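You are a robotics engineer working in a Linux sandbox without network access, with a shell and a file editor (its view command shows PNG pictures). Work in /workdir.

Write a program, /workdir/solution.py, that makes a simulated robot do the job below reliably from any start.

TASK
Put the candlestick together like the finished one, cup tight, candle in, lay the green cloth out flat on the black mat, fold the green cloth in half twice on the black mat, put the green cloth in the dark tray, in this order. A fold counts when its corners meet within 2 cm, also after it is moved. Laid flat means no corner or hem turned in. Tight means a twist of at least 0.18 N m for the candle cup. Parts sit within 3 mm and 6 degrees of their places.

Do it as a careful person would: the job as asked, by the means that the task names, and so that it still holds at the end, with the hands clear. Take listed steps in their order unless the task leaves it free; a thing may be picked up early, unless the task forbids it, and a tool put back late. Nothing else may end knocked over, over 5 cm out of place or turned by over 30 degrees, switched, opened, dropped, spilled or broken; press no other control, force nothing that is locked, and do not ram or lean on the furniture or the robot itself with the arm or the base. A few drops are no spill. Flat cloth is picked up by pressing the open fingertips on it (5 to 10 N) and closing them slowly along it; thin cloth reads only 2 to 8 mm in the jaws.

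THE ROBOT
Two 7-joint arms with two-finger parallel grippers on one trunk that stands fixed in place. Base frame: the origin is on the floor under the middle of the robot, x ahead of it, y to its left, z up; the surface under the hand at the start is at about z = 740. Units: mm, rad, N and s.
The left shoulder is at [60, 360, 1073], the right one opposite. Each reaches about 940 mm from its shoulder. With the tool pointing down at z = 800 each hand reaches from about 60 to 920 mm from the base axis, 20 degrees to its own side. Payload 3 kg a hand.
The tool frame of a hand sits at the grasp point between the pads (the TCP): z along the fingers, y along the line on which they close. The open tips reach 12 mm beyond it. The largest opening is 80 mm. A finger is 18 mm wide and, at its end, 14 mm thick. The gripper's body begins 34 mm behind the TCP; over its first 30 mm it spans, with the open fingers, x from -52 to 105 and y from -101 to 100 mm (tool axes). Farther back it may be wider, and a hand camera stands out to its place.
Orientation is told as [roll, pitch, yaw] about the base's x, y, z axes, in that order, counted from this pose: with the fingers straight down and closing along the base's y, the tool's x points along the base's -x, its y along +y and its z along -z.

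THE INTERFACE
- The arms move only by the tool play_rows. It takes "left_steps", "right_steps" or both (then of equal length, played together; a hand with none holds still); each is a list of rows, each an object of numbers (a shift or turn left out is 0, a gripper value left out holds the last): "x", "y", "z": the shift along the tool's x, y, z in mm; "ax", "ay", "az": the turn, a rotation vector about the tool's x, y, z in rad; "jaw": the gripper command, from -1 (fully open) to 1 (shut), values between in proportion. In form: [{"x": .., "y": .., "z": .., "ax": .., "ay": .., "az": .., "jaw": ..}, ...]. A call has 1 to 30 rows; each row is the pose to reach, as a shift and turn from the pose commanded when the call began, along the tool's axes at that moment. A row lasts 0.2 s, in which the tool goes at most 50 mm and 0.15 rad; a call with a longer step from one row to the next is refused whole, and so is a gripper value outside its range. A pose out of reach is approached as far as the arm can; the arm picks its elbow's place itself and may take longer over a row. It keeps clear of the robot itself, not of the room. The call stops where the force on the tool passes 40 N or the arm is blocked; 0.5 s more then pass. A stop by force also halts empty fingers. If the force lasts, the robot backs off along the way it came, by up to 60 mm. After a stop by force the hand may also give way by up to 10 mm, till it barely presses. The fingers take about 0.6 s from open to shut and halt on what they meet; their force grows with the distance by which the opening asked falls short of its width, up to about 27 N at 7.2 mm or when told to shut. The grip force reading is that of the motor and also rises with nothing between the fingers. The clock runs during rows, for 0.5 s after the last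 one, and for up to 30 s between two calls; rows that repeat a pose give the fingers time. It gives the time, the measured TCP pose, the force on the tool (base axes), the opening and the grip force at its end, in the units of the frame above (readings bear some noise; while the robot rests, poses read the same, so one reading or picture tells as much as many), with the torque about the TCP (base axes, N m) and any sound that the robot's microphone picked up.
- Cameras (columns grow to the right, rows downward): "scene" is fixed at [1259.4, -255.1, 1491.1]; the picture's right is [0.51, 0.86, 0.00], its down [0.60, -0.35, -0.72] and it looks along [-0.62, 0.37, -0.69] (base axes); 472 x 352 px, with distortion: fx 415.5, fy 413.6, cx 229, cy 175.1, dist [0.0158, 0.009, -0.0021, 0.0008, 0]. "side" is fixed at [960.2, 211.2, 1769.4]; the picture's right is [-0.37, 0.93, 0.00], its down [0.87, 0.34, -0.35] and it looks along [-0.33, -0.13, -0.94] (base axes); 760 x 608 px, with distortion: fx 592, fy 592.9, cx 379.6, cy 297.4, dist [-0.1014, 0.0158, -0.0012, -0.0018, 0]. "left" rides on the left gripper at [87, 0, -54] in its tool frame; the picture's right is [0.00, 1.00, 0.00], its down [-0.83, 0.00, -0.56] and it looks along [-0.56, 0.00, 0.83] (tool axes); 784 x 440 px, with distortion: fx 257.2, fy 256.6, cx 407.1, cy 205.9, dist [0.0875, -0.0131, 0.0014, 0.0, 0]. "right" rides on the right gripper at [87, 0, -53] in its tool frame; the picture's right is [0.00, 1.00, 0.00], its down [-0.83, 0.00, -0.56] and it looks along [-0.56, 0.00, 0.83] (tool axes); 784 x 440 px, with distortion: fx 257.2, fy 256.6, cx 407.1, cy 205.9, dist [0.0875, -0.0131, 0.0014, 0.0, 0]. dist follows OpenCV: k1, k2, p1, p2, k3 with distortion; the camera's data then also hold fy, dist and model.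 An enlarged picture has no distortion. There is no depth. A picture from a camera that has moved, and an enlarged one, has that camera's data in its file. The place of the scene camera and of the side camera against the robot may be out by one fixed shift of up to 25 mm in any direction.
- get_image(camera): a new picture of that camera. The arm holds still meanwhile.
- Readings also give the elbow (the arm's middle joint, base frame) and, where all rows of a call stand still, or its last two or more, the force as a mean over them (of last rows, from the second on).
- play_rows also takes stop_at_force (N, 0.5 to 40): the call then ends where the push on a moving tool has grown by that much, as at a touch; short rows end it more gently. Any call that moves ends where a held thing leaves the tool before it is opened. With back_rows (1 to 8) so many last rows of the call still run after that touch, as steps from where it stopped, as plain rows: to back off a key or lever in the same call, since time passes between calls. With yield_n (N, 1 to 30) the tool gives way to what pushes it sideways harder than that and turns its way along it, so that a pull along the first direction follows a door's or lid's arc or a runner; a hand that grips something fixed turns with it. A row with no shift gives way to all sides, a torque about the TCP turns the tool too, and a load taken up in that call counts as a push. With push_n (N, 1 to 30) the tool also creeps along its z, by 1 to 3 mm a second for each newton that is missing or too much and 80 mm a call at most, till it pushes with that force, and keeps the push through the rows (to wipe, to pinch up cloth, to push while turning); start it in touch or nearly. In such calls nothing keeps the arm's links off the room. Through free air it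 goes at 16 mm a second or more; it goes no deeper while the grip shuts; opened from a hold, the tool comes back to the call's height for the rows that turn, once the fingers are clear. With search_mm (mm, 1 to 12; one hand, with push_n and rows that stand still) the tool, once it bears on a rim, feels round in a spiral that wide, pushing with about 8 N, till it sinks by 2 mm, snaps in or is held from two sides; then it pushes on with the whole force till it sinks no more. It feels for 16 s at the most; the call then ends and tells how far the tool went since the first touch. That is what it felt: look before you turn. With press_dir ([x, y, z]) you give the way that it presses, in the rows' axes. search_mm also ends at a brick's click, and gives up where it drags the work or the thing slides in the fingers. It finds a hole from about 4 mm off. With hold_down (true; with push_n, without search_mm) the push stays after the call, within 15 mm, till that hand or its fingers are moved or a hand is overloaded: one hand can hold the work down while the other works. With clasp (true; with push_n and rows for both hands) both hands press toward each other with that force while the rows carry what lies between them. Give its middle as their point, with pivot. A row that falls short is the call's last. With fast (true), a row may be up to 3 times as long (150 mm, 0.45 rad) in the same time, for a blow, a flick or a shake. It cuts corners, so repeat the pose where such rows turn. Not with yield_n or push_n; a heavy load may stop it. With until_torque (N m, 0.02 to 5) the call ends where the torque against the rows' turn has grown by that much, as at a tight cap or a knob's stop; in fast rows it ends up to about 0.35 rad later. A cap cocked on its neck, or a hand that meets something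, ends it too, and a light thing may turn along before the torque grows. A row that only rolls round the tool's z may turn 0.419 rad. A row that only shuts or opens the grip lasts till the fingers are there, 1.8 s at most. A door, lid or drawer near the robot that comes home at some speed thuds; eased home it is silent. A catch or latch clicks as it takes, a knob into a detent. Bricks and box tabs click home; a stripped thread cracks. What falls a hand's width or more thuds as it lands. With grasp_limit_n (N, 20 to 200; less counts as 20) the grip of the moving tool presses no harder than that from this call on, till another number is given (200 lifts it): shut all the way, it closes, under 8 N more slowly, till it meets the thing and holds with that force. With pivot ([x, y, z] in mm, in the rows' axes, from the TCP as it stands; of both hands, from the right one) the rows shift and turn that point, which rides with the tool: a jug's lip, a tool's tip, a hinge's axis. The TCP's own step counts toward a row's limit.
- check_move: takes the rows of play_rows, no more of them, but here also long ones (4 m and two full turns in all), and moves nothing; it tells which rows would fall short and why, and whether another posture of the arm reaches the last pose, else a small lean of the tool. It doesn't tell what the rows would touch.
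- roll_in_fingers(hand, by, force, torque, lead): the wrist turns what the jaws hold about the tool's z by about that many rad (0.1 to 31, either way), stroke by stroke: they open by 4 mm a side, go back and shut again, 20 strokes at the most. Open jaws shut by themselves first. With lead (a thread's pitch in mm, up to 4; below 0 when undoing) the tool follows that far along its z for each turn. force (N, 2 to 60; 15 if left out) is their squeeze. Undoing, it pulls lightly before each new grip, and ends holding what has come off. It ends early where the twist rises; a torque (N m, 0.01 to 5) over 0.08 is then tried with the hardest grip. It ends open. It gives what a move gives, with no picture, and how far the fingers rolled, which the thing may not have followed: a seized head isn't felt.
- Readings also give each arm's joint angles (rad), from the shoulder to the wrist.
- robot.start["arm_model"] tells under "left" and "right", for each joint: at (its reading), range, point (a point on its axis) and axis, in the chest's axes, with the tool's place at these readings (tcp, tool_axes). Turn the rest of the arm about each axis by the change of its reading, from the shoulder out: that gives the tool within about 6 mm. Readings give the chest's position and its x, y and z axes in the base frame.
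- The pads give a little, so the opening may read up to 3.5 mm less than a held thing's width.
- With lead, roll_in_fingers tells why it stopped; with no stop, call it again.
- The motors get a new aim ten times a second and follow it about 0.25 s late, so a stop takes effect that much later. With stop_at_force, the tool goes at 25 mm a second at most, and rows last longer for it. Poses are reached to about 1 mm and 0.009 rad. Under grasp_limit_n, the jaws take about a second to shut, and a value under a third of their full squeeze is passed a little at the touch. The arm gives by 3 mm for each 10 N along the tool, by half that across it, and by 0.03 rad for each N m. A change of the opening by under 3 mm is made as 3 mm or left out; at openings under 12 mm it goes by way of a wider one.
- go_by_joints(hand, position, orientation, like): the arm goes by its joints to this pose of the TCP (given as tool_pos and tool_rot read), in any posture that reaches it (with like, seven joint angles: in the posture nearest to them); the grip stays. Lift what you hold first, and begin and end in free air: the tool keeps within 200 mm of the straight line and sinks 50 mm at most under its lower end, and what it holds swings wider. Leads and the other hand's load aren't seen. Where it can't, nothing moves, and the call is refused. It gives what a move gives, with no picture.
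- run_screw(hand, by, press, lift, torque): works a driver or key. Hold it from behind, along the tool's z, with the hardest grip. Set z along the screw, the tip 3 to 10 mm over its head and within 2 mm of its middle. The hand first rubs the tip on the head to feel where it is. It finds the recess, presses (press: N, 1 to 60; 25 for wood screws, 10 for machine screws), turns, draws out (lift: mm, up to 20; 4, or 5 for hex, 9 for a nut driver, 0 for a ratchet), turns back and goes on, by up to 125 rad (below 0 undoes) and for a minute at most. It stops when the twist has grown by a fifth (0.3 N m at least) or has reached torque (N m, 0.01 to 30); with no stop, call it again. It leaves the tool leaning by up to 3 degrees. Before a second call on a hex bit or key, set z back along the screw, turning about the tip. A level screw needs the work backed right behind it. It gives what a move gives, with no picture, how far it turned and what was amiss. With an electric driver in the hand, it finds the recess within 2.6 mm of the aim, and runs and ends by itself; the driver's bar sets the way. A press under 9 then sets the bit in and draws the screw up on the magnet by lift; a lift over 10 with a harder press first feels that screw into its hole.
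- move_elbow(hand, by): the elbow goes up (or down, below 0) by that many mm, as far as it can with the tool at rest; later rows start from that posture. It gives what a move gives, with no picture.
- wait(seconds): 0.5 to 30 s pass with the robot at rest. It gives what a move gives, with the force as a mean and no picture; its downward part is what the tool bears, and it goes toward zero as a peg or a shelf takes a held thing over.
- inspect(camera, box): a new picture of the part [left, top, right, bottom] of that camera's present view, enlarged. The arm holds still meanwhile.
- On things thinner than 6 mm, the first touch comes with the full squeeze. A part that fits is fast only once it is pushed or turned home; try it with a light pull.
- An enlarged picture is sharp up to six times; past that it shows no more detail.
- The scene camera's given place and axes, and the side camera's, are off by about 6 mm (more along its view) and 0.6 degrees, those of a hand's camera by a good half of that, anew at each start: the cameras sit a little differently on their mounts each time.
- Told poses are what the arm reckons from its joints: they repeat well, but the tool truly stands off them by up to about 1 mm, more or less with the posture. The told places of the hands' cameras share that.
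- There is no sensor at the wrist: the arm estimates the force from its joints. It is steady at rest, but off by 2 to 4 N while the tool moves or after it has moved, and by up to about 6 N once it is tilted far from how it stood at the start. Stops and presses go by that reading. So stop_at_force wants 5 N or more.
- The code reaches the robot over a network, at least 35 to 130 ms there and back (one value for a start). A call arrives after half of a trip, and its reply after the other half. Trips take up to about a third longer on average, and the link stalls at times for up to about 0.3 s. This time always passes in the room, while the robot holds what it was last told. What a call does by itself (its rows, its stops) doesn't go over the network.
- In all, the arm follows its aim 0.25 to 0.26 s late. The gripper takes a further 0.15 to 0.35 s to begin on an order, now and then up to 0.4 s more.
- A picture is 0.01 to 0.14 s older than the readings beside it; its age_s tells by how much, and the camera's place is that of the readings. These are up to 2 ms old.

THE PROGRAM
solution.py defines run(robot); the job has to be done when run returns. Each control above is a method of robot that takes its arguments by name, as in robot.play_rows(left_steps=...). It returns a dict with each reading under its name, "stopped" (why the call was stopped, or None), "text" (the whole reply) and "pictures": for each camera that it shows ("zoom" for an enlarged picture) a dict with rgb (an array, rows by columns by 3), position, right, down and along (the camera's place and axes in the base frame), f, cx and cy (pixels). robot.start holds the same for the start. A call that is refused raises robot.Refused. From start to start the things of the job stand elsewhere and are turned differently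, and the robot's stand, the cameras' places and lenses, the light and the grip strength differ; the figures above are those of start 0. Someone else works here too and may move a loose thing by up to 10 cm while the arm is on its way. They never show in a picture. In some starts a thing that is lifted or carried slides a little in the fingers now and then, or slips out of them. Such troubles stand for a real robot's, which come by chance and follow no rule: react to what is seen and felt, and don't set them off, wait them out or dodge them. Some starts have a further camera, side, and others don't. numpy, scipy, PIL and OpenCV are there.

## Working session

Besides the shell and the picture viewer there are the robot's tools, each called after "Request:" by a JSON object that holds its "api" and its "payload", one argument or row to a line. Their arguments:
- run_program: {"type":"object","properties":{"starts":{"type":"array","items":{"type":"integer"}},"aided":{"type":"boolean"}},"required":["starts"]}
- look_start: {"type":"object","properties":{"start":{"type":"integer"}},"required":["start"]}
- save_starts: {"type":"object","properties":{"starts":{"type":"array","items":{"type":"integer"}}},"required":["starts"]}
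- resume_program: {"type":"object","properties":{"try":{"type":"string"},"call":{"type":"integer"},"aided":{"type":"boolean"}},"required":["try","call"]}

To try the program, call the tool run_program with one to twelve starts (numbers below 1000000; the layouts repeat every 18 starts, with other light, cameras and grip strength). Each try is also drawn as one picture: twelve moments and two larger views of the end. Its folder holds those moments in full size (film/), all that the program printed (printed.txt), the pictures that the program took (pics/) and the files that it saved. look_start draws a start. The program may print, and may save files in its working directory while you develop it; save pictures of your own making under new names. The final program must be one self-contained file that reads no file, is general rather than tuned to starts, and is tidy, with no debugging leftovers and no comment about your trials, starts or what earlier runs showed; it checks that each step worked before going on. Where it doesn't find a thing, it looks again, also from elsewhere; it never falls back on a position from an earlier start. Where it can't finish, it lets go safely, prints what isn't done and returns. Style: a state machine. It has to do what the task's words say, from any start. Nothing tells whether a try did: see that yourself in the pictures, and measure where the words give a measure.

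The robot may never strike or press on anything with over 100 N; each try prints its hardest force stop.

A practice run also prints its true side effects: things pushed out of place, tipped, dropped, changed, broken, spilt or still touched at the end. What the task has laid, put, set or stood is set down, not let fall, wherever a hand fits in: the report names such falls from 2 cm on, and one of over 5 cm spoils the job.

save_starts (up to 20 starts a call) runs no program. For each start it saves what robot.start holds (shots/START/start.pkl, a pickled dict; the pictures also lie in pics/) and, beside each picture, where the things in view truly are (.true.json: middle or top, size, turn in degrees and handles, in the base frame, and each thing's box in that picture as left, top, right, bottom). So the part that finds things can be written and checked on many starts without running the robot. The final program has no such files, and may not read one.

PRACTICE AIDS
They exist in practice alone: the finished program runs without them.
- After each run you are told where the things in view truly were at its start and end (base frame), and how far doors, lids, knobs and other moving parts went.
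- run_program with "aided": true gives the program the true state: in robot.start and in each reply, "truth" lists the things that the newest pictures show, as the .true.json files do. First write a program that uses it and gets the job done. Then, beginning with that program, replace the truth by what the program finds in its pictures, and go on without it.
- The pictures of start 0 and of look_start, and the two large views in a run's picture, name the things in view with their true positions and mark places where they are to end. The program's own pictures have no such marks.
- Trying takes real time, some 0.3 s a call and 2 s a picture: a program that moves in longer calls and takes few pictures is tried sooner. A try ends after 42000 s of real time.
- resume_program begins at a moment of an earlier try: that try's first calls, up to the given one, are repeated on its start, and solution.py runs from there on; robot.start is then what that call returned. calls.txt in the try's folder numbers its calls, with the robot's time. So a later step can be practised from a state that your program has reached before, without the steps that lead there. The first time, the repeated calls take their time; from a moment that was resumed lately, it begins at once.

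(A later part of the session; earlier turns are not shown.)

```bash
cd /workdir; cat src/50_bench.py src/90_job.py
```

```text
# ---------------------------------------------------------------------------------------------------------------
# Keeping clear of things
# ---------------------------------------------------------------------------------------------------------------

def hand_points(pose, opening, solids=slice(None)):
    return pose.place(np.concatenate(hand_skin(4 * math.ceil(opening / 4))[solids]))


def forearm_points(hand, pose):
    """The underside of the wrist and of the forearm, with the elbow up."""
    wrist = wrist_of(hand, pose)
    span = min(norm(wrist - SHOULDER[hand]), ARM_SPAN)
    line = unit(wrist - SHOULDER[hand])
    along = (UPPER_ARM ** 2 - FOREARM ** 2 + span ** 2) / (2 * span)
    elbow = SHOULDER[hand] + along * line + math.sqrt(max(UPPER_ARM ** 2 - along ** 2, 0)) * unit(UP - line[2] * line)
    spine = np.r_[np.linspace(pose.point - WRIST_BACK * pose.axes[:, 2], wrist, 5), np.linspace(wrist, elbow, 16)]
    aside = at(left_of(unit(line[:2])), 0.0)
    rib = np.array([88.0 * math.cos(a) * aside - 64.0 * math.sin(a) * UP for a in np.linspace(0, math.pi, 11)])
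    return (spine[:, None] + rib).reshape(-1, 3)


def gap_between_hands(poses, opening):
    left, right = (hand_points(poses[hand], opening)[::2] for hand in HANDS)
    return min(float(KDTree(left).query(right, distance_upper_bound=60.0)[0].min()), 60.0)


class Bench:
    """What is known of the table, and how the hands get about above it."""

    CRUISE = 320.0  # over the table: above all that stands within reach

    def __init__(self, robot):
        self.arms = Arms(robot)
        self.table_z = TABLE_GUESS
        self.mat = self.tray = None
        self.grid = Grid((400, -750), (1150, 850), 5.0)
        self.top = np.ones(self.grid.shape, bool)  # where the table is
        self.heights = np.zeros(self.grid.shape)  # of the things that are not to be moved
        self.padded = []  # the same and the tray's rim, with ever wider margins
        self.standing = {}  # the job's things, each as upright cylinders: (place, radius, height)

    @property
    def mat_z(self):
        return self.table_z + MAT_THICKNESS

    def spot(self, place):
        """The point of the table top, the mat or the tray's floor at a place."""
        if self.tray.outside(place) < 0:
            return at(place, self.table_z + TRAY_FLOOR)
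        return at(place, self.mat_z if self.mat.outside(place) < 0 else self.table_z)

    def room(self, points, ignore=()):
        """The least distance from these points to the things on the table, up to 30 mm."""
        height = points[:, 2] - self.table_z
        least = 30.0
        for margin, heights in self.padded:
            if np.any(height < self.grid.lookup(heights, points, -99.0)):
                least = margin - 5.0
                break
        for name, cylinders in self.standing.items():
            for place, radius, top in () if name in ignore else cylinders:
                aside, above = np.linalg.norm(points[:, :2] - place, axis=1) - radius, height - top
                distance = np.hypot(np.maximum(aside, 0), np.maximum(above, 0)) + np.minimum(np.maximum(aside, above), 0)
                least = min(least, float(distance.min()))
        return least

    def taken(self, places):
        """Which places lie well inside the tray or the things that are not to be moved."""
        inner = ndimage.distance_transform_edt(self.heights) * self.grid.cell > 12.0
        return self.grid.lookup(inner, places, False) | (self.tray.outside(places) < 0)

    def note_tray(self, tray):
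        self.tray, outside = tray, tray.outside(self.grid.xy)
        heights = np.where((outside < 2.5) & (outside > -7.5), TRAY_RIM, self.heights)
        self.padded = [(margin, np.where(tall > 0, tall + margin, -99.0)) for margin in (0.0, 5.0, 10.0, 20.0, 30.0)
                       for tall in [cv2.dilate(heights, disc(margin / self.grid.cell))]]

    def room_for(self, hand, pose, opening, ignore=()):
        return self.room(np.r_[hand_points(pose, opening), forearm_points(hand, pose)], ignore)

    def free_places(self, radius, wish, enough, ignore=()):
        """Places on the bare table for a round thing, best first: with enough room round it, and near a wish."""
        bare = self.top & (self.padded[0][1] < 0) & (self.mat.outside(self.grid.xy) > 0)
        room = (ndimage.distance_transform_edt(bare) - 0.5) * self.grid.cell
        for name, cylinders in self.standing.items():
            for place, wide, _ in () if name in ignore else cylinders:
                room = np.minimum(room, np.linalg.norm(self.grid.xy - place, axis=-1) - wide)
        places, room = self.grid.xy[room > radius + 4.0], room[room > radius + 4.0] - radius
        return places[np.argsort(0.05 * np.linalg.norm(places - wish, axis=1) - np.minimum(room, enough))]

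    def resting(self, pose, opening, z, hover=0.0):
        """The pose raised or lowered till the fingertips hover over a plane, the rest of the hand clear of it."""
        tips = hand_points(pose, opening, slice(2))[:, 2].min() - z - hover
        body = hand_points(pose, opening, slice(2, None))[:, 2].min() - z - 6.0
        return pose.moved(-UP * min(tips, body))

    def aloft(self, hand, point, yaw):
        pose = within_reach(hand, at(point, self.table_z + self.CRUISE), yaw, most=1.0)
        if pose is None:
            raise Setback("a place is out of reach")
        return pose

    def rise(self, *hands):
        """Straight up to cruising height."""
        low = [hand for hand in hands if self.arms.aim[hand].point[2] < self.table_z + self.CRUISE - 15.0]
        paths = {}
        for hand in low:
            here = self.arms.aim[hand]
            top = here.at_height(self.table_z + self.CRUISE)
            paths[hand] = [drawn_in(hand, here.blend(top, 0.4)), drawn_in(hand, top, 10.0)]
        if paths:
            self.arms.follow(paths, step=44.0)

    def parking(self, hand, yaw=None):
        side = 310.0 if hand == "left" else -390.0
        middle = 90.0 if self.mat is None else self.mat.centre[1]
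        return Pose((530.0, middle + side, self.table_z + self.CRUISE), self.arms.aim[hand].yaw if yaw is None else yaw)

    def park(self, *hands):
        self.rise(*hands)
        away = [hand for hand in hands if norm(self.arms.aim[hand].point - self.parking(hand).point) > 20.0]
        paths = {}
        for hand in away:
            spot = self.parking(hand)
            low, high = heading(hand, spot.point) + np.array(YAW_RANGE[hand])
            paths[hand] = [self.parking(hand, np.clip(spot.yaw, low, high))]
        if paths:
            self.arms.follow(paths, step=44.0)

    def cruise(self, hand, pose, **options):
        """Up, and across to a pose at cruising height; wide turns are made on the spot, where they go faster."""
        self.rise(hand)
        here = self.arms.aim[hand]
        turn = pose.yaw - here.yaw
        on_the_way = max(norm(pose.point - here.point) / 44.0 * Arms.TURN_PER_ROW - norm(pose.lean - here.lean), 0.3)
        first = here.turned(turn - math.copysign(on_the_way, turn))
        path = [first, pose] if abs(turn) > on_the_way + 0.5 and yaw_allowed(hand, first) else [pose]
        if self.arms.move(hand, *path, step=44.0, **options):
            raise Setback("the " + hand + " hand was stopped on its way")

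    def overhead(self, hand, point, height=400.0):
        """The pose from which the hand's camera looks straight down on a point."""
        for lean in np.arange(0.4, 0.75, 0.05):
            pose = Pose(np.zeros(3), math.pi if hand == "right" else -math.pi, (lean, 0.0))
            pose = pose.to(at(point, self.table_z + height) - pose.place([87.0, 0.0, -54.0]))
            if reach_left(hand, pose) > 8.0:
                return pose
        return self.overhead(hand, point - 20.0 * way(heading(hand, point)), height)

    def looks_from(self, hand, poses):
        self.park(*(other for other in HANDS if other != hand))
        views = []
        for pose in poses:
            self.cruise(hand, pose, width=80.0)
            views.append(self.arms.look(hand))
        return views

    def look_beside_mat(self, shift):
        """Views from all round of the table on the right of the mat."""
        middle = self.mat.centre + shift
        poses = [self.aloft("right", middle + offset, yaw) for offset, yaw in
                 (((-10, -150), -1.2), ((-130, -130), 0.0), ((-130, -360), 0.0), ((-90, -650), 1.4))]
        return self.looks_from("right", poses + [self.overhead("right", middle + [30, -310], 385.0)])

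    def find_mat(self):
        views = [self.arms.look(hand) for hand in HANDS]
        for hand, yaw in itertools.product(HANDS, (0.0, -0.9, 0.9)):
            self.mat = find_mat(views, self.table_z)
            if self.mat:
                return views
            views += self.looks_from(hand, [self.parking(hand, yaw)])
        raise Setback("the black mat is not to be seen")

    def touch_mat(self, views):
        """Feel the table's height, on a part of the mat that is in plain view."""
        arms, grid = self.arms, self.grid
        bare = seen_as(lambda view: black(view) & ~cloth_pixels(view), views, grid, self.mat_z)
        room = grid.cell * ndimage.distance_transform_edt(bare & (self.mat.outside(grid.xy) < 0))
        merit = np.minimum(room, 40.0) - 0.02 * np.linalg.norm(grid.xy - self.mat.place([-140.0, -40.0]), axis=-1)
        spot = grid.xy[np.unravel_index(np.argmax(merit), grid.shape)]
        touching = Pose(at(spot, self.mat_z + TIP), -1.1)
        self.cruise("right", self.aloft("right", spot, touching.yaw), width=0.0)
        arms.move("right", touching.moved(UP * 25.0))
        stopped = arms.move("right", touching.moved(-UP * 20.0), step=3.0, stop_at_force=8.0)
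        felt = arms.pose("right").point[2] - TIP - MAT_THICKNESS
        self.rise("right")
        if not stopped:
            raise Setback("the table was not felt")
        self.table_z = felt

    def survey(self, shift):
        """Find the mat, the tray and all that stands about, and how the cameras sit.  Gives the parts' stances."""
        self.rise(*HANDS)
        views = self.find_mat()
        middle = self.mat.centre + shift
        views += self.looks_from("left", [self.overhead("left", middle + [-15, 40]),
                                          self.aloft("left", middle + [-150, 300], 0.0)])
        self.park("left")
        self.touch_mat(views)
        beside = self.look_beside_mat(shift)
        views += beside + self.looks_from("right", [self.overhead("right", middle + [-15, -20]),
                                                    self.aloft("right", middle + [-20, -170], 1.57)])
        self.mat, self.arms.camera_error = fit_mat_and_cameras(views, self.mat, self.table_z)
        tray = find_tray(views, self.table_z)
        if tray is None:
            raise Setback("the dark tray is not to be seen")
        self.top, heights = map_table(views, self.mat, self.grid, self.table_z)
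        parts = find_parts(beside, PARTS, self.table_z)
        if len(parts) < len(PARTS):
            raise Setback("not to be seen: " + ", ".join(part.name for part in PARTS if part not in parts))
        for part, stance in parts.items():
            heights[np.linalg.norm(self.grid.xy - stance.place, axis=-1) < part.radius + 16.0] = 0.0
        heights[tray.outside(self.grid.xy) < 15.0] = 0.0
        self.heights = np.where(heights > 180.0, 280.0, heights)
        self.note_tray(tray)
        return parts

    def check_tray(self):
        """See from where the left hand is whether the tray is still in its place, and follow it if not."""
        seen = find_tray([self.arms.look("left")], self.table_z)
        if seen is None or norm(seen.centre - self.tray.centre) > 15.0:
            above = self.overhead("left", (seen or self.tray).centre)
            self.note_tray(find_tray(self.looks_from("left", [above]), self.table_z) or self.tray)
# ---------------------------------------------------------------------------------------------------------------
# The state machine
# ---------------------------------------------------------------------------------------------------------------

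class State(enum.IntEnum):
    SURVEY = enum.auto()
    STAND_FOOT = enum.auto()
    THREAD_PART = enum.auto()
    SET_ON_CUP = enum.auto()
    TIGHTEN_CUP = enum.auto()
    PUT_IN_CANDLE = enum.auto()
    JUDGE_CANDLESTICK = enum.auto()
    FIND_PARTS = enum.auto()  # after a setback with the candlestick
    JUDGE_OPEN_CLOTH = enum.auto()
    SPREAD = enum.auto()
    SMOOTH = enum.auto()
    FOLD_FIRST = enum.auto()
    JUDGE_STRIP = enum.auto()
    FOLD_SECOND = enum.auto()
    JUDGE_PACKET = enum.auto()
    STOW = enum.auto()
    UNFOLD = enum.auto()  # after a fold that is not good enough
    PUT_CLOTH_DOWN = enum.auto()  # after a setback with the cloth
    END = enum.auto()


class Job:
    """Each state is the method of its name: it does one step, checks it and tells the next state."""

    STEPS = BUILT, FLAT, FOLDED, STOWED = ("put the candlestick together", "lay the green cloth out flat",
                                           "fold the green cloth twice", "put the green cloth in the dark tray")
    MOST_SETBACKS = 8  # of any one state, in a row
    MOST_FOLDS = 4  # tried on the cloth before it is laid out anew
    PATIENCE = 2500.0  # after so many seconds the cloth is put away as well as it comes
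    TIME_LIMIT = 3100.0
    SIZES = ((292.0, 292.0), (150.0, 296.0), (152.0, 152.0))  # of the cloth's outline after no, one and two folds
    SLACK = (9.0, 13.0, 12.0)  # by how much each may be off
    ROUGHLY = 31.0  # so far off, it still is of that shape
    STANDING_UP = 11.0  # the most that a layer of the packet may show

    def __init__(self, robot):
        self.robot = robot
        self.bench = Bench(robot)
        self.stick = CandlestickWork(self.bench)
        self.cloth = ClothWork(self.bench)
        self.done = dict.fromkeys(self.STEPS, False)
        self.setbacks = collections.Counter()
        self.shape = None  # the cloth as last seen
        self.folds = 0
        self.folds_tried = 0
        self.strip_good = False
        self.stowed = False
        self.curled = []  # the corners that want smoothing
        self.smoothed = False
        self.near_misses = 0  # how often the cloth lay open but not quite flat

    def run(self):
        state = State.SURVEY
        while state is not State.END and self.clock < self.TIME_LIMIT:
            state = self.attempt(state)
        self.let_go()
        if not all(self.done.values()):
            print("Not done as asked: " + "; ".join(step for step in self.STEPS if not self.done[step]) + ".")

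    @property
    def clock(self):
        return self.bench.arms.reading["clock"]

    def attempt(self, state):
        """Run a state.  A refused move, or a picture that makes no sense, counts as a setback too."""
        try:
            following = getattr(self, state.name.lower())()
        except (Setback, self.robot.Refused, ValueError, IndexError) as trouble:
            print(f"{state.name}: {trouble}")
            self.setbacks[state] += 1
            if self.setbacks[state] > self.MOST_SETBACKS:
                return State.END
            if state is State.SURVEY:
                return state
            return State.FIND_PARTS if state <= State.FIND_PARTS else State.PUT_CLOTH_DOWN
        self.setbacks[state] = 0
        return following

    def let_go(self):
        """Set down what is still held and take the hands clear."""
        if self.stick.held:
            self.attempt(State.FIND_PARTS)
        elif self.done[self.BUILT]:
            self.attempt(State.PUT_CLOTH_DOWN)
        with contextlib.suppress(self.robot.Refused):
            self.bench.park(*HANDS)

    # The candlestick ---------------------------------------------------------------------------------------------

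    def survey(self):
        stances = self.bench.survey(20.0 * self.setbacks[State.SURVEY] * way(2.4 * self.setbacks[State.SURVEY]))
        for part, stance in stances.items():
            self.stick.note(part, stance.place, stance.lean)
        return State.STAND_FOOT

    def next_on_candlestick(self):
        stick = self.stick
        if not stick.foot_stands_clear():
            return State.STAND_FOOT
        if PAN not in stick.stack:
            return State.THREAD_PART
        if CUP not in stick.stack:
            return State.SET_ON_CUP
        if not stick.tight:
            return State.TIGHTEN_CUP
        return State.JUDGE_CANDLESTICK if CANDLE in stick.stack else State.PUT_IN_CANDLE

    def stand_foot(self):
        self.stick.stand_foot()
        return self.next_on_candlestick()

    def thread_part(self):
        self.stick.thread(PARTS[1 + len(self.stick.stack)])
        return self.next_on_candlestick()

    def set_on_cup(self):
        self.stick.set_on_cup()
        return self.next_on_candlestick()

    def tighten_cup(self):
        self.stick.tighten_cup()
        return self.next_on_candlestick()

    def put_in_candle(self):
        self.stick.put_in_candle()
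        return self.next_on_candlestick()

    def judge_candlestick(self):
        self.stick.check_candle()
        self.done[self.BUILT] = True
        return State.JUDGE_OPEN_CLOTH

    def find_parts(self):
        self.stick.put_back()
        self.stick.find()
        return self.next_on_candlestick()

    # The cloth ---------------------------------------------------------------------------------------------------

    def judge_cloth(self):
        return (State.JUDGE_OPEN_CLOTH, State.JUDGE_STRIP, State.JUDGE_PACKET)[self.folds]

    def misfit(self):
        return self.shape.misfit(self.SIZES[self.folds])

    def lies_on(self, ground, margin):
        return ground.outside(self.shape.outline).max() < margin

    def in_shape_on_mat(self):
        return self.misfit() < self.ROUGHLY and self.lies_on(self.bench.mat, 2.0)

    def fold_came_about(self):
        """Whether the cloth has the area that it should after the last fold; if not, that fold does not count."""
        if self.shape.area < 1.6 * math.prod(self.SIZES[self.folds]):
            return True
        self.folds -= 1
        return False

    @property
    def patient(self):
        return self.clock < self.PATIENCE

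    def judge_open_cloth(self):
        self.shape = self.cloth.look("right", self.bench.mat.centre, 430.0)
        if not self.in_shape_on_mat() or self.folds_tried >= self.MOST_FOLDS:
            return State.SPREAD
        faults = self.shape.corner_faults()
        self.curled = np.flatnonzero(faults > self.SLACK[0] - 1.0)
        if len(self.curled) and not self.smoothed:
            return State.SMOOTH
        fault = max(faults.max(), 400.0 * (1.0 - self.shape.area / CLOTH_SIDE ** 2))
        self.done[self.FLAT] = fault < self.SLACK[0] + min(self.near_misses, 4)
        if self.done[self.FLAT] or not self.patient:
            return State.FOLD_FIRST
        self.near_misses += 1
        return State.SPREAD

    def spread(self):
        self.smoothed, self.folds_tried = False, 0
        self.cloth.open_further(self.shape)
        return State.JUDGE_OPEN_CLOTH

    def smooth(self):
        self.smoothed = True
        self.cloth.smooth(self.shape, self.curled, 2 ** self.folds)
        return self.judge_cloth()

    def fold(self, work):
        self.folds, self.folds_tried, self.smoothed = self.folds + 1, self.folds_tried + 1, False
        work(self.shape)
        return self.judge_cloth()

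    def fold_first(self):
        return self.fold(self.cloth.fold_first)

    def judge_strip(self):
        self.shape = self.cloth.look("left", self.bench.mat.centre + [-65.0, 0.0], 360.0)
        if not self.fold_came_about():
            return State.JUDGE_OPEN_CLOTH
        self.strip_good = self.misfit() < self.SLACK[1]
        if self.in_shape_on_mat() and self.folds_tried < self.MOST_FOLDS and (self.strip_good or not self.patient):
            return State.FOLD_SECOND
        return State.UNFOLD

    def fold_second(self):
        return self.fold(self.cloth.fold_second)

    def judge_packet(self):
        bench = self.bench
        self.shape = self.cloth.look("left", bench.tray.centre if self.stowed else bench.mat.centre + [-60.0, 15.0], 290.0)
        if not self.stowed and not self.fold_came_about():
            return State.JUDGE_STRIP
        in_tray = self.lies_on(bench.tray, -6.0)
        good = self.strip_good and self.misfit() < self.SLACK[2] and (self.stowed or self.lies_on(bench.mat, 2.0))
        if good and not self.stowed and self.cloth.standing_up(self.shape) > self.STANDING_UP:
            if not self.smoothed:
                self.curled = [0]
                return State.SMOOTH
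            good = False
        self.done[self.FOLDED], self.done[self.STOWED] = good, in_tray
        if self.patient and not good:
            return State.UNFOLD
        return State.END if in_tray else State.STOW

    def stow(self):
        self.bench.check_tray()
        self.cloth.stow(self.shape)
        self.stowed = True
        return State.JUDGE_PACKET

    def unfold(self):
        self.done.update(dict.fromkeys(self.STEPS[1:], False))
        self.folds, self.folds_tried, self.stowed, self.smoothed = 0, 0, False, False
        self.cloth.shake_out(self.shape, [])
        return State.JUDGE_OPEN_CLOTH

    def put_cloth_down(self):
        self.cloth.put_down()
        return self.judge_cloth()


def run(robot):
    Job(robot).run()
```

```bash
cd /workdir; head -c 29000 src/70_cloth.py
```

```text
# ---------------------------------------------------------------------------------------------------------------
# The cloth
# ---------------------------------------------------------------------------------------------------------------

@dataclass
class Grip:
    """Where a hand pinches: one fingertip on the cloth, the other just outside its edge."""
    pose: Pose
    inward: np.ndarray
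    opening: float
    cost: float
    inset: float = 0.0  # along the hem, from the tip that it stands for


class ClothWork:
    """Spreads, folds and puts away the cloth, judging each step by a picture from above."""

    OPENING = 44.0
    OUTSIDE = 5.0  # from the outer fingertip to the cloth's edge
    INSET = 14.0  # from the middle of the fingers to the edge beside them
    CORNER_INSET = 38.0  # the same at the cloth's own corners, which keep a curl if they are pinched
    PRESS = 7.0
    TUCK = 48.0  # a pinch at an edge takes up this much of the cloth
    FOLD_OPENING = 46.0
    FOLD_INSET = 26.0  # nearer to the hem, the pinch may catch a slanting wrinkle
    APEX_INSET = 10.0  # the apex is the middle of the first fold, where all layers are joined
    ARCH_HEIGHT = 55.0
    ARCH_INSET = 110.0
    ARCH_OPENING = 37.0
    ARCH_LEANS = (0.1, 0.52)  # one behind the other, the hands have to lean apart
    LETTING_GO = ((12, 0), (12, 5), (18, 8), (24, 11), (30, 14), (36, 17), (36, 20), (36, 22))  # opening and way ahead
    INTO_TRAY = (((-45.0, -80.0), 62.0, 0.9), ((-50.0, -10.0), 62.0, 0.7), ((-15.0, 35.0), 55.0, 0.3),
                 ((40.0, 62.0), 42.0, 0.0))  # the apex's place, height and turn

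    def __init__(self, bench):
        self.bench, self.arms = bench, bench.arms
        self.let_go = []  # (place, corner likeness) of what the hands held last
        self.missed = []  # grips that closed on nothing
        self.areas = []
        self.turn_over = False  # whether the cloth has to be turned over before it is laid out again

    def seen_from(self, hand, middle, size=None):
        """The cloth in a picture from above a place, enlarged to a square of the given size; None if it does not show."""
        bench, z = self.bench, self.bench.mat_z + 4.0
        bench.park(*(other for other in HANDS if other != hand))
        bench.cruise(hand, bench.overhead(hand, middle - [15.0, 0.0], 400.0 if size else 470.0), width=80.0)
        view = self.arms.zoom(hand, at(middle, z) + size / 2 * SQUARE) if size else self.arms.look(hand)
        return Shape.seen_in(view, z, middle)

    def look(self, hand, middle, size):
        """The cloth from above: enlarged if it lies where it is expected, else wherever wider views show it."""
        shape = self.seen_from(hand, middle, size)
        if shape and shape.whole:
            return shape
        for hand, middle in ((hand, (middle + shape.centre) / 2 - [10.0, 0.0] if shape else middle),
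                             ("left", self.bench.tray.centre), ("right", self.bench.mat.centre - [100.0, 200.0])):
            if shape := self.seen_from(hand, middle):
                return shape
        raise Setback("the green cloth is not to be seen")

    # Pinching ----------------------------------------------------------------------------------------------------

    def grips_at(self, hand, middle, inward, opening):
        """The ways in which a hand can close along a direction at a place."""
        bench, grips = self.bench, []
        tips = middle + np.outer([-1, 1], inward) * (opening / 2 + 7.0)
        if not bench.grid.lookup(bench.top, tips, False).all():
            return grips
        ground = max(bench.spot(tip)[2] for tip in tips)
        for yaw in wrap(angle_of(inward) - math.pi / 2) + math.pi * np.arange(-2, 3):
            outward = way(yaw) * math.copysign(1.0, way(yaw) @ way(heading(hand, middle)))
            for tilt in np.arange(0.0, 0.55, 0.05):
                pose = Pose(at(middle, ground + TIP), yaw, tilt * outward)
                if yaw_allowed(hand, pose) and reach_left(hand, pose) > 5.0:
                    pose = bench.resting(pose, opening, ground)
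                    if all(bench.room_for(hand, pose, width) >= 5.0 for width in (opening, opening / 2, 0.0)):
                        again = sum(norm(old.pose.point - pose.point) < 35.0 and old.inward @ inward > 0.9
                                    for old in self.missed)
                        grips.append(Grip(pose, inward, opening, tilt + 0.5 * again))
                    break
        return grips

    def grips_on(self, hand, shape, tip):
        """Pinches at a tip.  They close along the threads, for a fold across them can leave a kink."""
        near = tip.point + self.INSET * math.sqrt(2) * tip.inward
        opening = self.OPENING + min(16.0, 8.0 * sum(norm(old.pose.point[:2] - near) < 50.0 for old in self.missed))
        inset = self.CORNER_INSET if tip.likeness > 0.45 else self.INSET
        grips = []
        for angle in shape.weave(near) + math.pi / 2 * np.arange(4):
            inward = way(angle)
            if inward @ tip.inward > 0.4:
                start = near + (inset - self.INSET) * left_of(inward) * math.copysign(1.0, left_of(inward) @ tip.inward)
                edge = next((d for d in range(1, 36) if not shape.covers(start - d * inward)), 36)
                middle = start + (opening / 2 - edge - self.OUTSIDE) * inward
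                if shape.covers(middle + (opening / 2 + 5.0) * inward):
                    grips += [dataclasses.replace(grip, inset=inset) for grip in self.grips_at(hand, middle, inward, opening)]
        return grips

    def approach(self, grips):
        """The way to the grips: one hand after the other at cruising height, then down together."""
        above = {hand: self.bench.aloft(hand, grip.pose.point, grip.pose.yaw) for hand, grip in grips.items()}
        down = {hand: [grip.pose.moved(UP * 80.0), grip.pose.moved(UP * 14.0)] for hand, grip in grips.items()}
        return above, down

    def can_reach(self, grips, then=()):
        above, down = self.approach(grips)
        arms, bench = self.arms, self.bench
        if len(grips) == 2:
            turned = bench.parking("left", above["left"].yaw)
            paths = {"left": [arms.aim["left"], turned, above["left"]], "right": [above["right"]] * 3}
        elif "left" in grips:
            paths = {"left": [arms.aim["left"], above["left"]], "right": [bench.parking("right")] * 2}
            down["right"] = [bench.parking("right")] * 2
        else:
            paths = {"right": [above["right"]]}
        return arms.can_follow({hand: path + down[hand] + [poses[hand] for poses in then]
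                                for hand, path in paths.items()})

    def pinch(self, grips, lift=25.0):
        if "right" not in grips:
            self.bench.park("right")
        self.go_to(grips)
        self.close_on(grips, lift)

    def go_to(self, grips):
        above, down = self.approach(grips)
        for hand in sorted(grips, reverse=True):
            self.bench.cruise(hand, above[hand], width=grips[hand].opening)
        if self.arms.follow(down) or self.arms.fell_short:
            raise Setback("the way down to the cloth was blocked")

    def close_on(self, grips, lift):
        """Press the open fingertips on the cloth, close them slowly along it and lift a little."""
        arms = self.arms
        arms.follow({hand: [grip.pose.moved(UP * 5.0)] for hand, grip in grips.items()}, step=10.0)
        shares = np.array([1.0, 1.0, 1.0, 1.0, 0.75, 0.5, 0.0])
        arms.play({hand: [arms.aim[hand]] * len(shares) for hand in grips},
                  {hand: shares * grip.opening for hand, grip in grips.items()}, push_n=self.PRESS, grasp_limit_n=200.0)
        arms.jaws(0.0, *grips)
        arms.follow({hand: [arms.aim[hand].moved(UP * lift)] for hand in grips}, step=13.0)
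        empty = [grip for hand, grip in grips.items() if not self.holds(hand)]
        if empty:
            self.missed += empty
            self.release(grips)
            raise Setback("the fingers closed on nothing")
        self.missed = []

    def holds(self, hand):
        return 0.4 < self.arms.width(hand) < 25.0

    def release(self, hands, z=None, hover=4.0, widest=56.0, stroke=None):
        """Set down what the hands hold, open them as far as there is room, maybe stroke away, and lift them off."""
        arms, bench = self.arms, self.bench
        z = bench.mat_z if z is None else z
        ends = {hand: bench.resting(arms.aim[hand], widest, z, hover) for hand in hands}
        opening = next((width for width in np.arange(widest, 16.0, -8.0)
                        if all(bench.room_for(hand, pose, width) >= 5.0 for hand, pose in ends.items())), 16.0)
        arms.follow({hand: [pose] for hand, pose in ends.items()}, step=12.0)
        arms.jaws(opening, *hands)
        for hand in hands if stroke is not None else ():
            end = self.reaching(hand, ends[hand].point + stroke, ends[hand].yaw)
            ends[hand] = end.at_height(max(end.point[2], bench.resting(end, opening, z, hover).point[2]))
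        arms.follow({hand: [end.moved(UP * up) for up in (0.0, 15.0, 55.0)] for hand, end in ends.items()}, step=15.0)
        bench.rise(*hands)

    def carry(self, paths, step=30.0):
        stopped = self.arms.follow(paths, step=step)
        if not all(self.holds(hand) for hand in paths):
            raise Setback("the cloth slipped out of the fingers")
        if stopped:
            stopped = self.arms.follow({hand: path[-1:] for hand, path in paths.items()}, step=step)
        astray = max(norm(self.arms.pose(hand).point - path[-1].point) for hand, path in paths.items())
        if stopped or astray > 20.0 or not all(self.holds(hand) for hand in paths):
            raise Setback("the hands were stopped while they carried the cloth")

    def reaching(self, hand, point, yaw):
        """The pose nearest to upright at a point, or as near to the point as the arm gets with the hand off the mat."""
        point = np.array(point, float)
        while (pose := within_reach(hand, point, yaw, most=0.95)) is None:
            point[0] -= 4.0
        return pose.at_height(max(point[2], self.bench.resting(pose, 0.0, self.bench.mat_z + 3.0).point[2]))

    # Spreading ---------------------------------------------------------------------------------------------------

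    def trail(self, hand):
        """Let the cloth hang from one hand, then draw it across the mat so that its lowest corner trails."""
        bench, here = self.bench, self.arms.aim[hand]
        ends = {"left": [(-175, -150), (65, 105)], "right": [(-165, 175), (25, -125)]}[hand]
        start, end = bench.mat.centre + np.array(ends, float)
        low, high = np.array(YAW_RANGE[hand]) + sorted((heading(hand, start), heading(hand, end)), reverse=True)
        yaw = float(np.clip(here.yaw, low, high))
        way_points = [at(here.point, bench.mat_z + 220.0), at(start, bench.mat_z + 400.0)]
        self.carry({hand: [self.reaching(hand, point, yaw) for point in way_points]}, 44.0)
        way_points = [at(start + 0.25 * (end - start), bench.mat_z + 340.0), at(end, bench.mat_z + 40.0)]
        self.carry({hand: [self.reaching(hand, point, yaw) for point in way_points]})
        self.release([hand], hover=10.0)
        return end

    def shake_out(self, shape, tips):
        """With one hand: from a true corner if one shows, else from the tip that hung lowest, else from the middle."""
        self.areas, self.turn_over = [], False
        origin = self.let_go[0][0] if self.let_go else shape.centre
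        reach = max((norm(tip.point - origin) for tip in tips), default=0.0)
        choices = [(grip.cost - 1.5 * max(tip.likeness - 0.4, 0) - norm(tip.point - origin) / reach
                    + (0.3 if hand == "right" else 0.0) + 0.02 * abs(grip.pose.yaw - self.arms.aim[hand].yaw),
                    hand, grip, tip) for tip in tips for hand in HANDS for grip in self.grips_on(hand, shape, tip)]
        free = self.bench.grid.lookup(self.bench.top & (self.bench.padded[2][1] < 0), shape.grid.xy, False)
        depth = ndimage.distance_transform_edt(shape.mask & free)
        middle = shape.grid.xy[np.unravel_index(np.argmax(depth), depth.shape)]
        choices += [(0.2 + grip.cost, hand, grip, Tip(middle, way(0.0), np.eye(2), 0.0)) for hand in HANDS for turn in (0, 1)
                    for grip in self.grips_at(hand, middle, way(shape.weave(middle) + turn * math.pi / 2), 64.0)]
        for _, hand, grip, tip in sorted(choices, key=lambda choice: choice[0])[:10]:
            if self.can_reach({hand: grip}):
                self.pinch({hand: grip})
                self.let_go = [(self.trail(hand), tip.likeness)]
                return
        raise Setback("no part of the cloth can be pinched")

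    def line(self, x, height, span, yaws):
        """Both hands side by side over the mat."""
        middle = self.bench.mat.centre[1] - 12.0 + max(0.0, span - 290.0) / 4
        poses = {hand: self.reaching(hand, (x, middle + side * span / 2, self.bench.mat_z + height), yaws[hand])
                 for hand, side in zip(HANDS, (1, -1))}
        x = min(pose.point[0] for pose in poses.values())
        return {hand: self.reaching(hand, (x, *pose.point[1:]), pose.yaw) for hand, pose in poses.items()}

    def carry_both(self, lines, step=30.0):
        self.carry({hand: [poses[hand] for poses in lines] for hand in HANDS}, step)

    def hanging(self, grips):
        """The yaws and the span with which both hands first hold up the cloth."""
        across = (grips["left"].pose.point - grips["right"].pose.point)[:2]
        turn = wrap(math.pi / 2 - angle_of(across))
        return {hand: grip.pose.yaw + turn for hand, grip in grips.items()}, norm(across) - 8.0

    def pair_up(self, shape, pairs):
        """Grips for both hands on the best pair of tips that they can take together; the pairs come with a cost."""
        options = functools.cache(lambda hand, k: self.grips_on(hand, shape, tips[k]))
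        tips = [tip for _, left, right in pairs for tip in (left, right)]
        number = {id(tip): k for k, tip in enumerate(tips)}
        choices = []
        for cost, left, right in sorted(pairs, key=lambda pair: pair[0])[:14]:
            across = unit(left.point - right.point)
            for both in itertools.product(options("left", number[id(left)]), options("right", number[id(right)])):
                askew = sum(0.01 * grip.inset * abs(grip.inward @ across) - 0.05 * side * grip.pose.axes[:2, 0] @ across
                            for grip, side in zip(both, (1, -1)))
                choices.append((cost + askew + both[0].cost + both[1].cost, dict(zip(HANDS, both)), (left, right)))
        asked = 0
        for _, grips, chosen in sorted(choices, key=lambda choice: choice[0]):
            yaws, span = self.hanging(grips)
            lines = [self.line(self.bench.mat.centre[0] + x, 330.0, span, yaws) for x in (-150.0, 60.0)]
            opening = max(grip.opening for grip in grips.values())
            if (all(yaw_allowed(hand, pose) for poses in lines for hand, pose in poses.items())
                    and gap_between_hands({hand: grip.pose for hand, grip in grips.items()}, opening) > 18.0
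                    and gap_between_hands(lines[0], 0.0) > 18.0):
                if self.can_reach(grips, lines[:1]):
                    return grips, chosen
                asked += 1
                if asked > 10:
                    break
        return None, None

    def stretch(self, x, due, yaws):
        """Move the hands apart till the cloth between them is taut.  Tells the span that leaves it just slack."""
        arms = self.arms

        def span():
            return arms.pose("left").point[1] - arms.pose("right").point[1]

        before = span()
        for _ in range(2):
            stopped = arms.follow({hand: [pose] for hand, pose in self.line(x, 330.0, due + 78.0, yaws).items()},
                                  step=5.0, stop_at_force=5.0)
            if not all(self.holds(hand) for hand in HANDS):
                raise Setback("the cloth slipped out of the fingers")
            if not stopped or span() > min(before + 8.0, due - 10.0):
                break
        return span() - 6.0 * bool(stopped)

    @property
    def before_table(self):
        return self.bench.mat.corners()[:, 0].min() - 80.0

    def spread(self, grips, tips):
        """Hold the cloth up with both hands, stretch it and lay it down.

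        Two corners of one hem are laid down toward the robot, which leaves the cloth flat.  Anything else is drawn
        in over the table's edge, which strokes out the corners that hang free and leaves them within reach."""
        arms, bench = self.arms, self.bench
        middle, out = bench.mat.centre[0], self.before_table
        self.pinch(grips)
        yaws, span = self.hanging(grips)
        lifted = {hand: self.reaching(hand, at(grip.pose.point, bench.mat_z + 170.0), grip.pose.yaw)
                  for hand, grip in grips.items()}
        self.carry_both([lifted, self.line(middle - 100.0, 330.0, span, yaws)], 40.0)
        due = CLOTH_SIDE - sum(grip.inset for grip in grips.values())
        span = self.stretch(middle - 100.0, due, yaws)
        hem = min(tip.likeness for tip in tips) > 0.45 and abs(span - due) < 20.0
        self.turn_over = hem and not self.turn_over
        near = bench.mat.corners()[[0, 3], 0].max() + 14.0
        if self.turn_over:
            end = near + self.TUCK
            self.carry_both([self.line(end + 295.0, 290.0, span, yaws)], 30.0)
            stops = ((265, 245), (205, 205), (50, 62), (0, 24))
            self.carry_both([self.line(end + x, height, span, yaws) for x, height in stops], 35.0)
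            self.release(HANDS, widest=40.0, hover=5.0, stroke=(-45.0, 0.0, 2.0))
        else:
            end = near + CLOTH_SIDE - self.TUCK + 22.0
            self.carry_both([self.line(out, 330.0, span, yaws)], 30.0)
            stops = ((out, 120), (out + 90, 80), (end - 40, 40), (end, 26))
            self.carry_both([self.line(x, height, span, yaws) for x, height in stops], 35.0)
            self.release(HANDS, widest=32.0, hover=6.0, stroke=(45.0, 0.0, 2.0))
        self.let_go = [(arms.aim[hand].point[:2], tip.likeness) for hand, tip in zip(HANDS, tips)]

    def pairs(self, shape, tips):
        """Pairs of places to hold the cloth up by, with their costs: the best are the two ends of one hem."""
        def worth(tip):
            return max([tip.likeness] + [0.75 * was for place, was in self.let_go if norm(place - tip.point) < 70.0])

        def along_side(tip, other):
            return float((tip.sides @ unit(other.point - tip.point)).max() > 0.95) * min(1.0, worth(tip) + 0.3)

        couples = [(-worth(one) - worth(other), one, other) for one, other in itertools.combinations(tips, 2)]
        couples += [(-1.2 * tip.likeness, tip, end) for tip in tips if tip.likeness > 0.6 for end in shape.hem_ends(tip)]
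        pairs = []
        for cost, one, other in couples:
            length = norm(one.point - other.point)
            cost += max(0.0, CLOTH_SIDE - length) / 250.0 + 0.8 * (length > CLOTH_SIDE + 35.0)
            cost -= 0.25 * (along_side(one, other) + along_side(other, one))
            for left, right in ((one, other), (other, one)):
                across = unit(left.point - right.point)
                if length > 150.0 and across[1] > -0.25:
                    pairs.append((cost + 0.15 * (1 - across[1]), left, right))
        return pairs

    def open_further(self, shape):
        """One step toward a flat cloth.  A folded side hem would stay folded between two hands."""
        tips = shape.tips()
        share = shape.area / CLOTH_SIDE ** 2
        self.areas.append(share)
        stalled = len(self.areas) > 3 and max(self.areas[-3:]) < min(0.92, max(self.areas[:-3]) + 0.03)
        frame = Rectangle.around(shape.outline)
        side_folded = 0.7 < share < 0.92 and frame.size[1] < CLOTH_SIDE - 20.0 and shape.area > 0.92 * frame.size.prod()
        if share > 0.27 and not stalled and not side_folded:
            grips, chosen = self.pair_up(shape, self.pairs(shape, tips))
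            if grips:
                return self.spread(grips, chosen)
        self.shake_out(shape, tips)

    def smooth(self, shape, corners, layers):
        """Press these corners down with shut fingers; a single layer is stroked outward first."""
        arms, bench = self.arms, self.bench
        points = shape.meeting_points()[0][corners]
        for hand, side in (("right", -1), ("left", 1)):
            mine = points[side * (points[:, 1] - bench.mat.centre[1] + 70.0) > 0]
            for number, corner in enumerate(mine):
                inward, ground = unit(shape.centre - corner), bench.spot(corner)[2]
                end = self.reaching(hand, at(corner + 14.0 * inward, ground + TIP), heading(hand, corner) - side * 3.0)
                end = bench.resting(end.moved(at(-TIP * end.lean, 0.0)), 0.0, ground, 3.0 + 2.0 * layers)
                start = end.moved(at(45.0 * inward, 0.0) if layers == 1 else 20.0 * UP)
                if number == 0:
                    bench.park(*(other for other in HANDS if other != hand))
                    bench.cruise(hand, bench.aloft(hand, start.point, start.yaw), width=0.0)
                if min(bench.room_for(hand, pose, 0.0) for pose in (start, end)) >= 4.0:
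                    if (arms.move(hand, start.moved(UP * 45.0)) or arms.move(hand, start, end, step=12.0)
                            or arms.play({hand: [arms.aim[hand]] * 4}, push_n=self.PRESS)):
                        raise Setback("the way to a corner of the cloth was blocked")
                    arms.move(hand, end.moved(UP * 45.0), step=25.0)

    def put_down(self):
        """After a setback: whatever the hands still hold is brought over the mat and laid down there."""
        arms, bench = self.arms, self.bench
        holding = [hand for hand in HANDS if self.holds(hand)]
        if holding:
            middle = np.mean([arms.aim[hand].point for hand in holding], 0)
            settled = middle[2] < bench.mat_z + 75.0 and bench.mat.outside(middle[:2]) < -40.0
            if len(holding) == 1 and not settled:
                self.draw_back(*(hand for hand in HANDS if hand not in holding))
                self.let_go = [(self.trail(holding[0]), 0.0)]
                return
            for goal in () if settled else (middle[:2], bench.mat.centre - [70.0, 0.0]):
                shift = at(goal, bench.mat_z + 200.0) - np.mean([arms.aim[hand].point for hand in holding], 0)
                self.carry({hand: [arms.aim[hand].moved(shift)] for hand in holding})
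            self.release(holding, hover=15.0, widest=32.0)
        self.draw_back(*HANDS)

    def draw_back(self, *hands):
        """Park empty hands; a low right hand may be under the left arm, so it first moves out to its side."""
        bench, here = self.bench, self.arms.aim["right"]
        if "right" in hands and here.point[2] < bench.mat_z + 100.0 and abs(here.point[1] - bench.mat.centre[1]) < 60.0:
            self.arms.move("right", here.moved([-40.0, 0.0, 45.0]), here.moved([-60.0, -130.0, 150.0]))
        bench.park(*hands)

    # Folding -----------------------------------------------------------------------------------------------------

    def draw_in(self, yaws, places, end):
        """Lift the cloth so that it hangs free, and draw it straight in over the table's edge.

        A curve would drag the lower layer aside."""
        z, aim, out = self.bench.mat_z, self.arms.aim, self.before_table
        self.carry({hand: [self.reaching(hand, at(aim[hand].point, z + 185.0), aim[hand].yaw)] for hand in HANDS}, 25.0)
        for leg, step in ((((out, 185),), 30.0), (((out, 75), (out + 90, 55), (end, 30)), 20.0)):
            self.carry({hand: [self.reaching(hand, (x, places[hand], z + height), yaws[hand]) for x, height in leg]
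                        for hand in HANDS}, step)

    def lay_ridge(self):
        """Let go of a fold.  The hands go on while they open, so that its ridge falls ahead and not back."""
        arms, bench = self.arms, self.bench
        widths, aheads = zip(*self.LETTING_GO)
        ends = {hand: bench.resting(arms.aim[hand], widths[-1], bench.mat_z, 15.0) for hand in HANDS}
        arms.follow({hand: [end] for hand, end in ends.items()}, step=12.0)
        arms.play({hand: [end.moved([ahead, 0.0, 0.0]) for ahead in aheads] for hand, end in ends.items()},
                  dict.fromkeys(HANDS, widths))
        if min(arms.width(hand) for hand in HANDS) < widths[-1] - 8.0:
            arms.jaws(widths[-1], *HANDS)
        arms.follow({hand: [drawn_in(hand, end.moved([aheads[-1] + 6.0, 0.0, up])) for up in (15.0, 55.0)]
                     for hand, end in ends.items()}, step=15.0)
        bench.rise(*HANDS)

    def fold_first(self, shape):
        """Both hands take the middles of the side hems."""
        near_right, far_right, far_left, near_left = shape.corners()
        middles = {"left": (near_left + far_left) / 2, "right": (near_right + far_right) / 2}
        across = unit(middles["left"] - middles["right"])
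        options = []
        for hand, side in zip(HANDS, (1, -1)):
            edge = next(d for d in range(-25, 100) if shape.covers(middles[hand] - side * d * across))
            middle = middles[hand] - side * (edge + self.FOLD_INSET) * across
            options.append(sorted(self.grips_at(hand, middle, left_of(across), self.FOLD_OPENING),
                                  key=lambda grip: abs(grip.pose.yaw + side * math.pi / 2)))
        for both in itertools.product(*options):
            grips = dict(zip(HANDS, both))
            if self.can_reach(grips):
                self.pinch(grips)
                yaws, span = self.hanging(grips)
                x, y = self.bench.mat.centre - [34.0, 5.0]
                self.draw_in(yaws, {"left": y + span / 2 + 4.0, "right": y - span / 2 - 4.0}, x)
                return self.lay_ridge()
        raise Setback("the side hems cannot be pinched")

    def left_grip(self, middle, inward, opening):
        grips = self.grips_at("left", middle, inward, opening)
        for grip in sorted(grips, key=lambda grip: grip.cost + abs(grip.pose.yaw)):
            if self.can_reach({"left": grip}):
                return grip
        raise Setback("the folded cloth cannot be pinched")

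    def astride(self, middle, height, away, span=0.0, leans=ARCH_LEANS):
        """Both hands astride a line, the left one farther along it, with their cameras outward."""
        return {hand: Pose(at(middle + side * span / 2 * away, self.bench.mat_z + height),
                           angle_of(away) - math.pi * (side > 0), -side * lean * away)
                for hand, side, lean in zip(HANDS, (1, -1), leans)}

    def take_arch(self, apex, away):
        """On the strip's open side a pinch would raise the upper layer alone.  So the left hand lifts the apex till
        both layers arch, and the right hand, which waits low in front of the strip, nips the arch."""
        arms, bench = self.arms, self.bench
        waiting = self.astride(apex - 205.0 * away, 55.0, away)["right"]
        bench.park("left")
        bench.cruise("right", bench.aloft("right", waiting.point - [0.0, 150.0, 0.0], waiting.yaw), width=self.ARCH_OPENING)
        arms.move("right", waiting.moved([0.0, -110.0, 130.0]), waiting)
        place = apex - self.APEX_INSET * away
        grip = Grip(Pose(at(place, bench.mat_z + TIP), angle_of(away) - math.pi), left_of(away), self.FOLD_OPENING, 0.0)
        self.go_to({"left": grip})
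        self.close_on({"left": grip}, 12.0)
        self.carry({"left": [self.astride(place, self.ARCH_HEIGHT, away)["left"]]}, 12.0)
        ends = (bench.resting(self.astride(apex - (self.ARCH_INSET + more) * away, 0.0, away)["right"], 0.0, bench.mat_z, 3.0)
                for more in (0.0, 8.0, 16.0))
        end = next((end for end in ends if arms.can_follow({"right": [end.moved(UP * 38.0), end]})), None)
        if end is None or arms.move("right", end.moved(UP * 38.0), step=20.0) or arms.move("right", end, step=8.0):
            raise Setback("the way to the arch was blocked")
        self.nip("right", self.ARCH_OPENING)

    def nip(self, hand, opening):
        """Take a ridge that stands already, without rubbing on the upper layer."""
        shares = np.array([1.0, 0.66, 0.33, 0.0])
        self.arms.play({hand: [self.arms.aim[hand]] * len(shares)}, {hand: shares * opening})
        self.arms.jaws(0.0, hand)
        if not self.holds(hand):
            raise Setback("the fingers closed on nothing")

    def fold_second(self, shape):
        """Both hands hold the strip up by its middle, turn a quarter round and draw it in over the table's edge."""
        arms, bench = self.arms, self.bench
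        corners = np.array(shape.corners())
        middle, away = corners.mean(0), unit(corners[[1, 2
```

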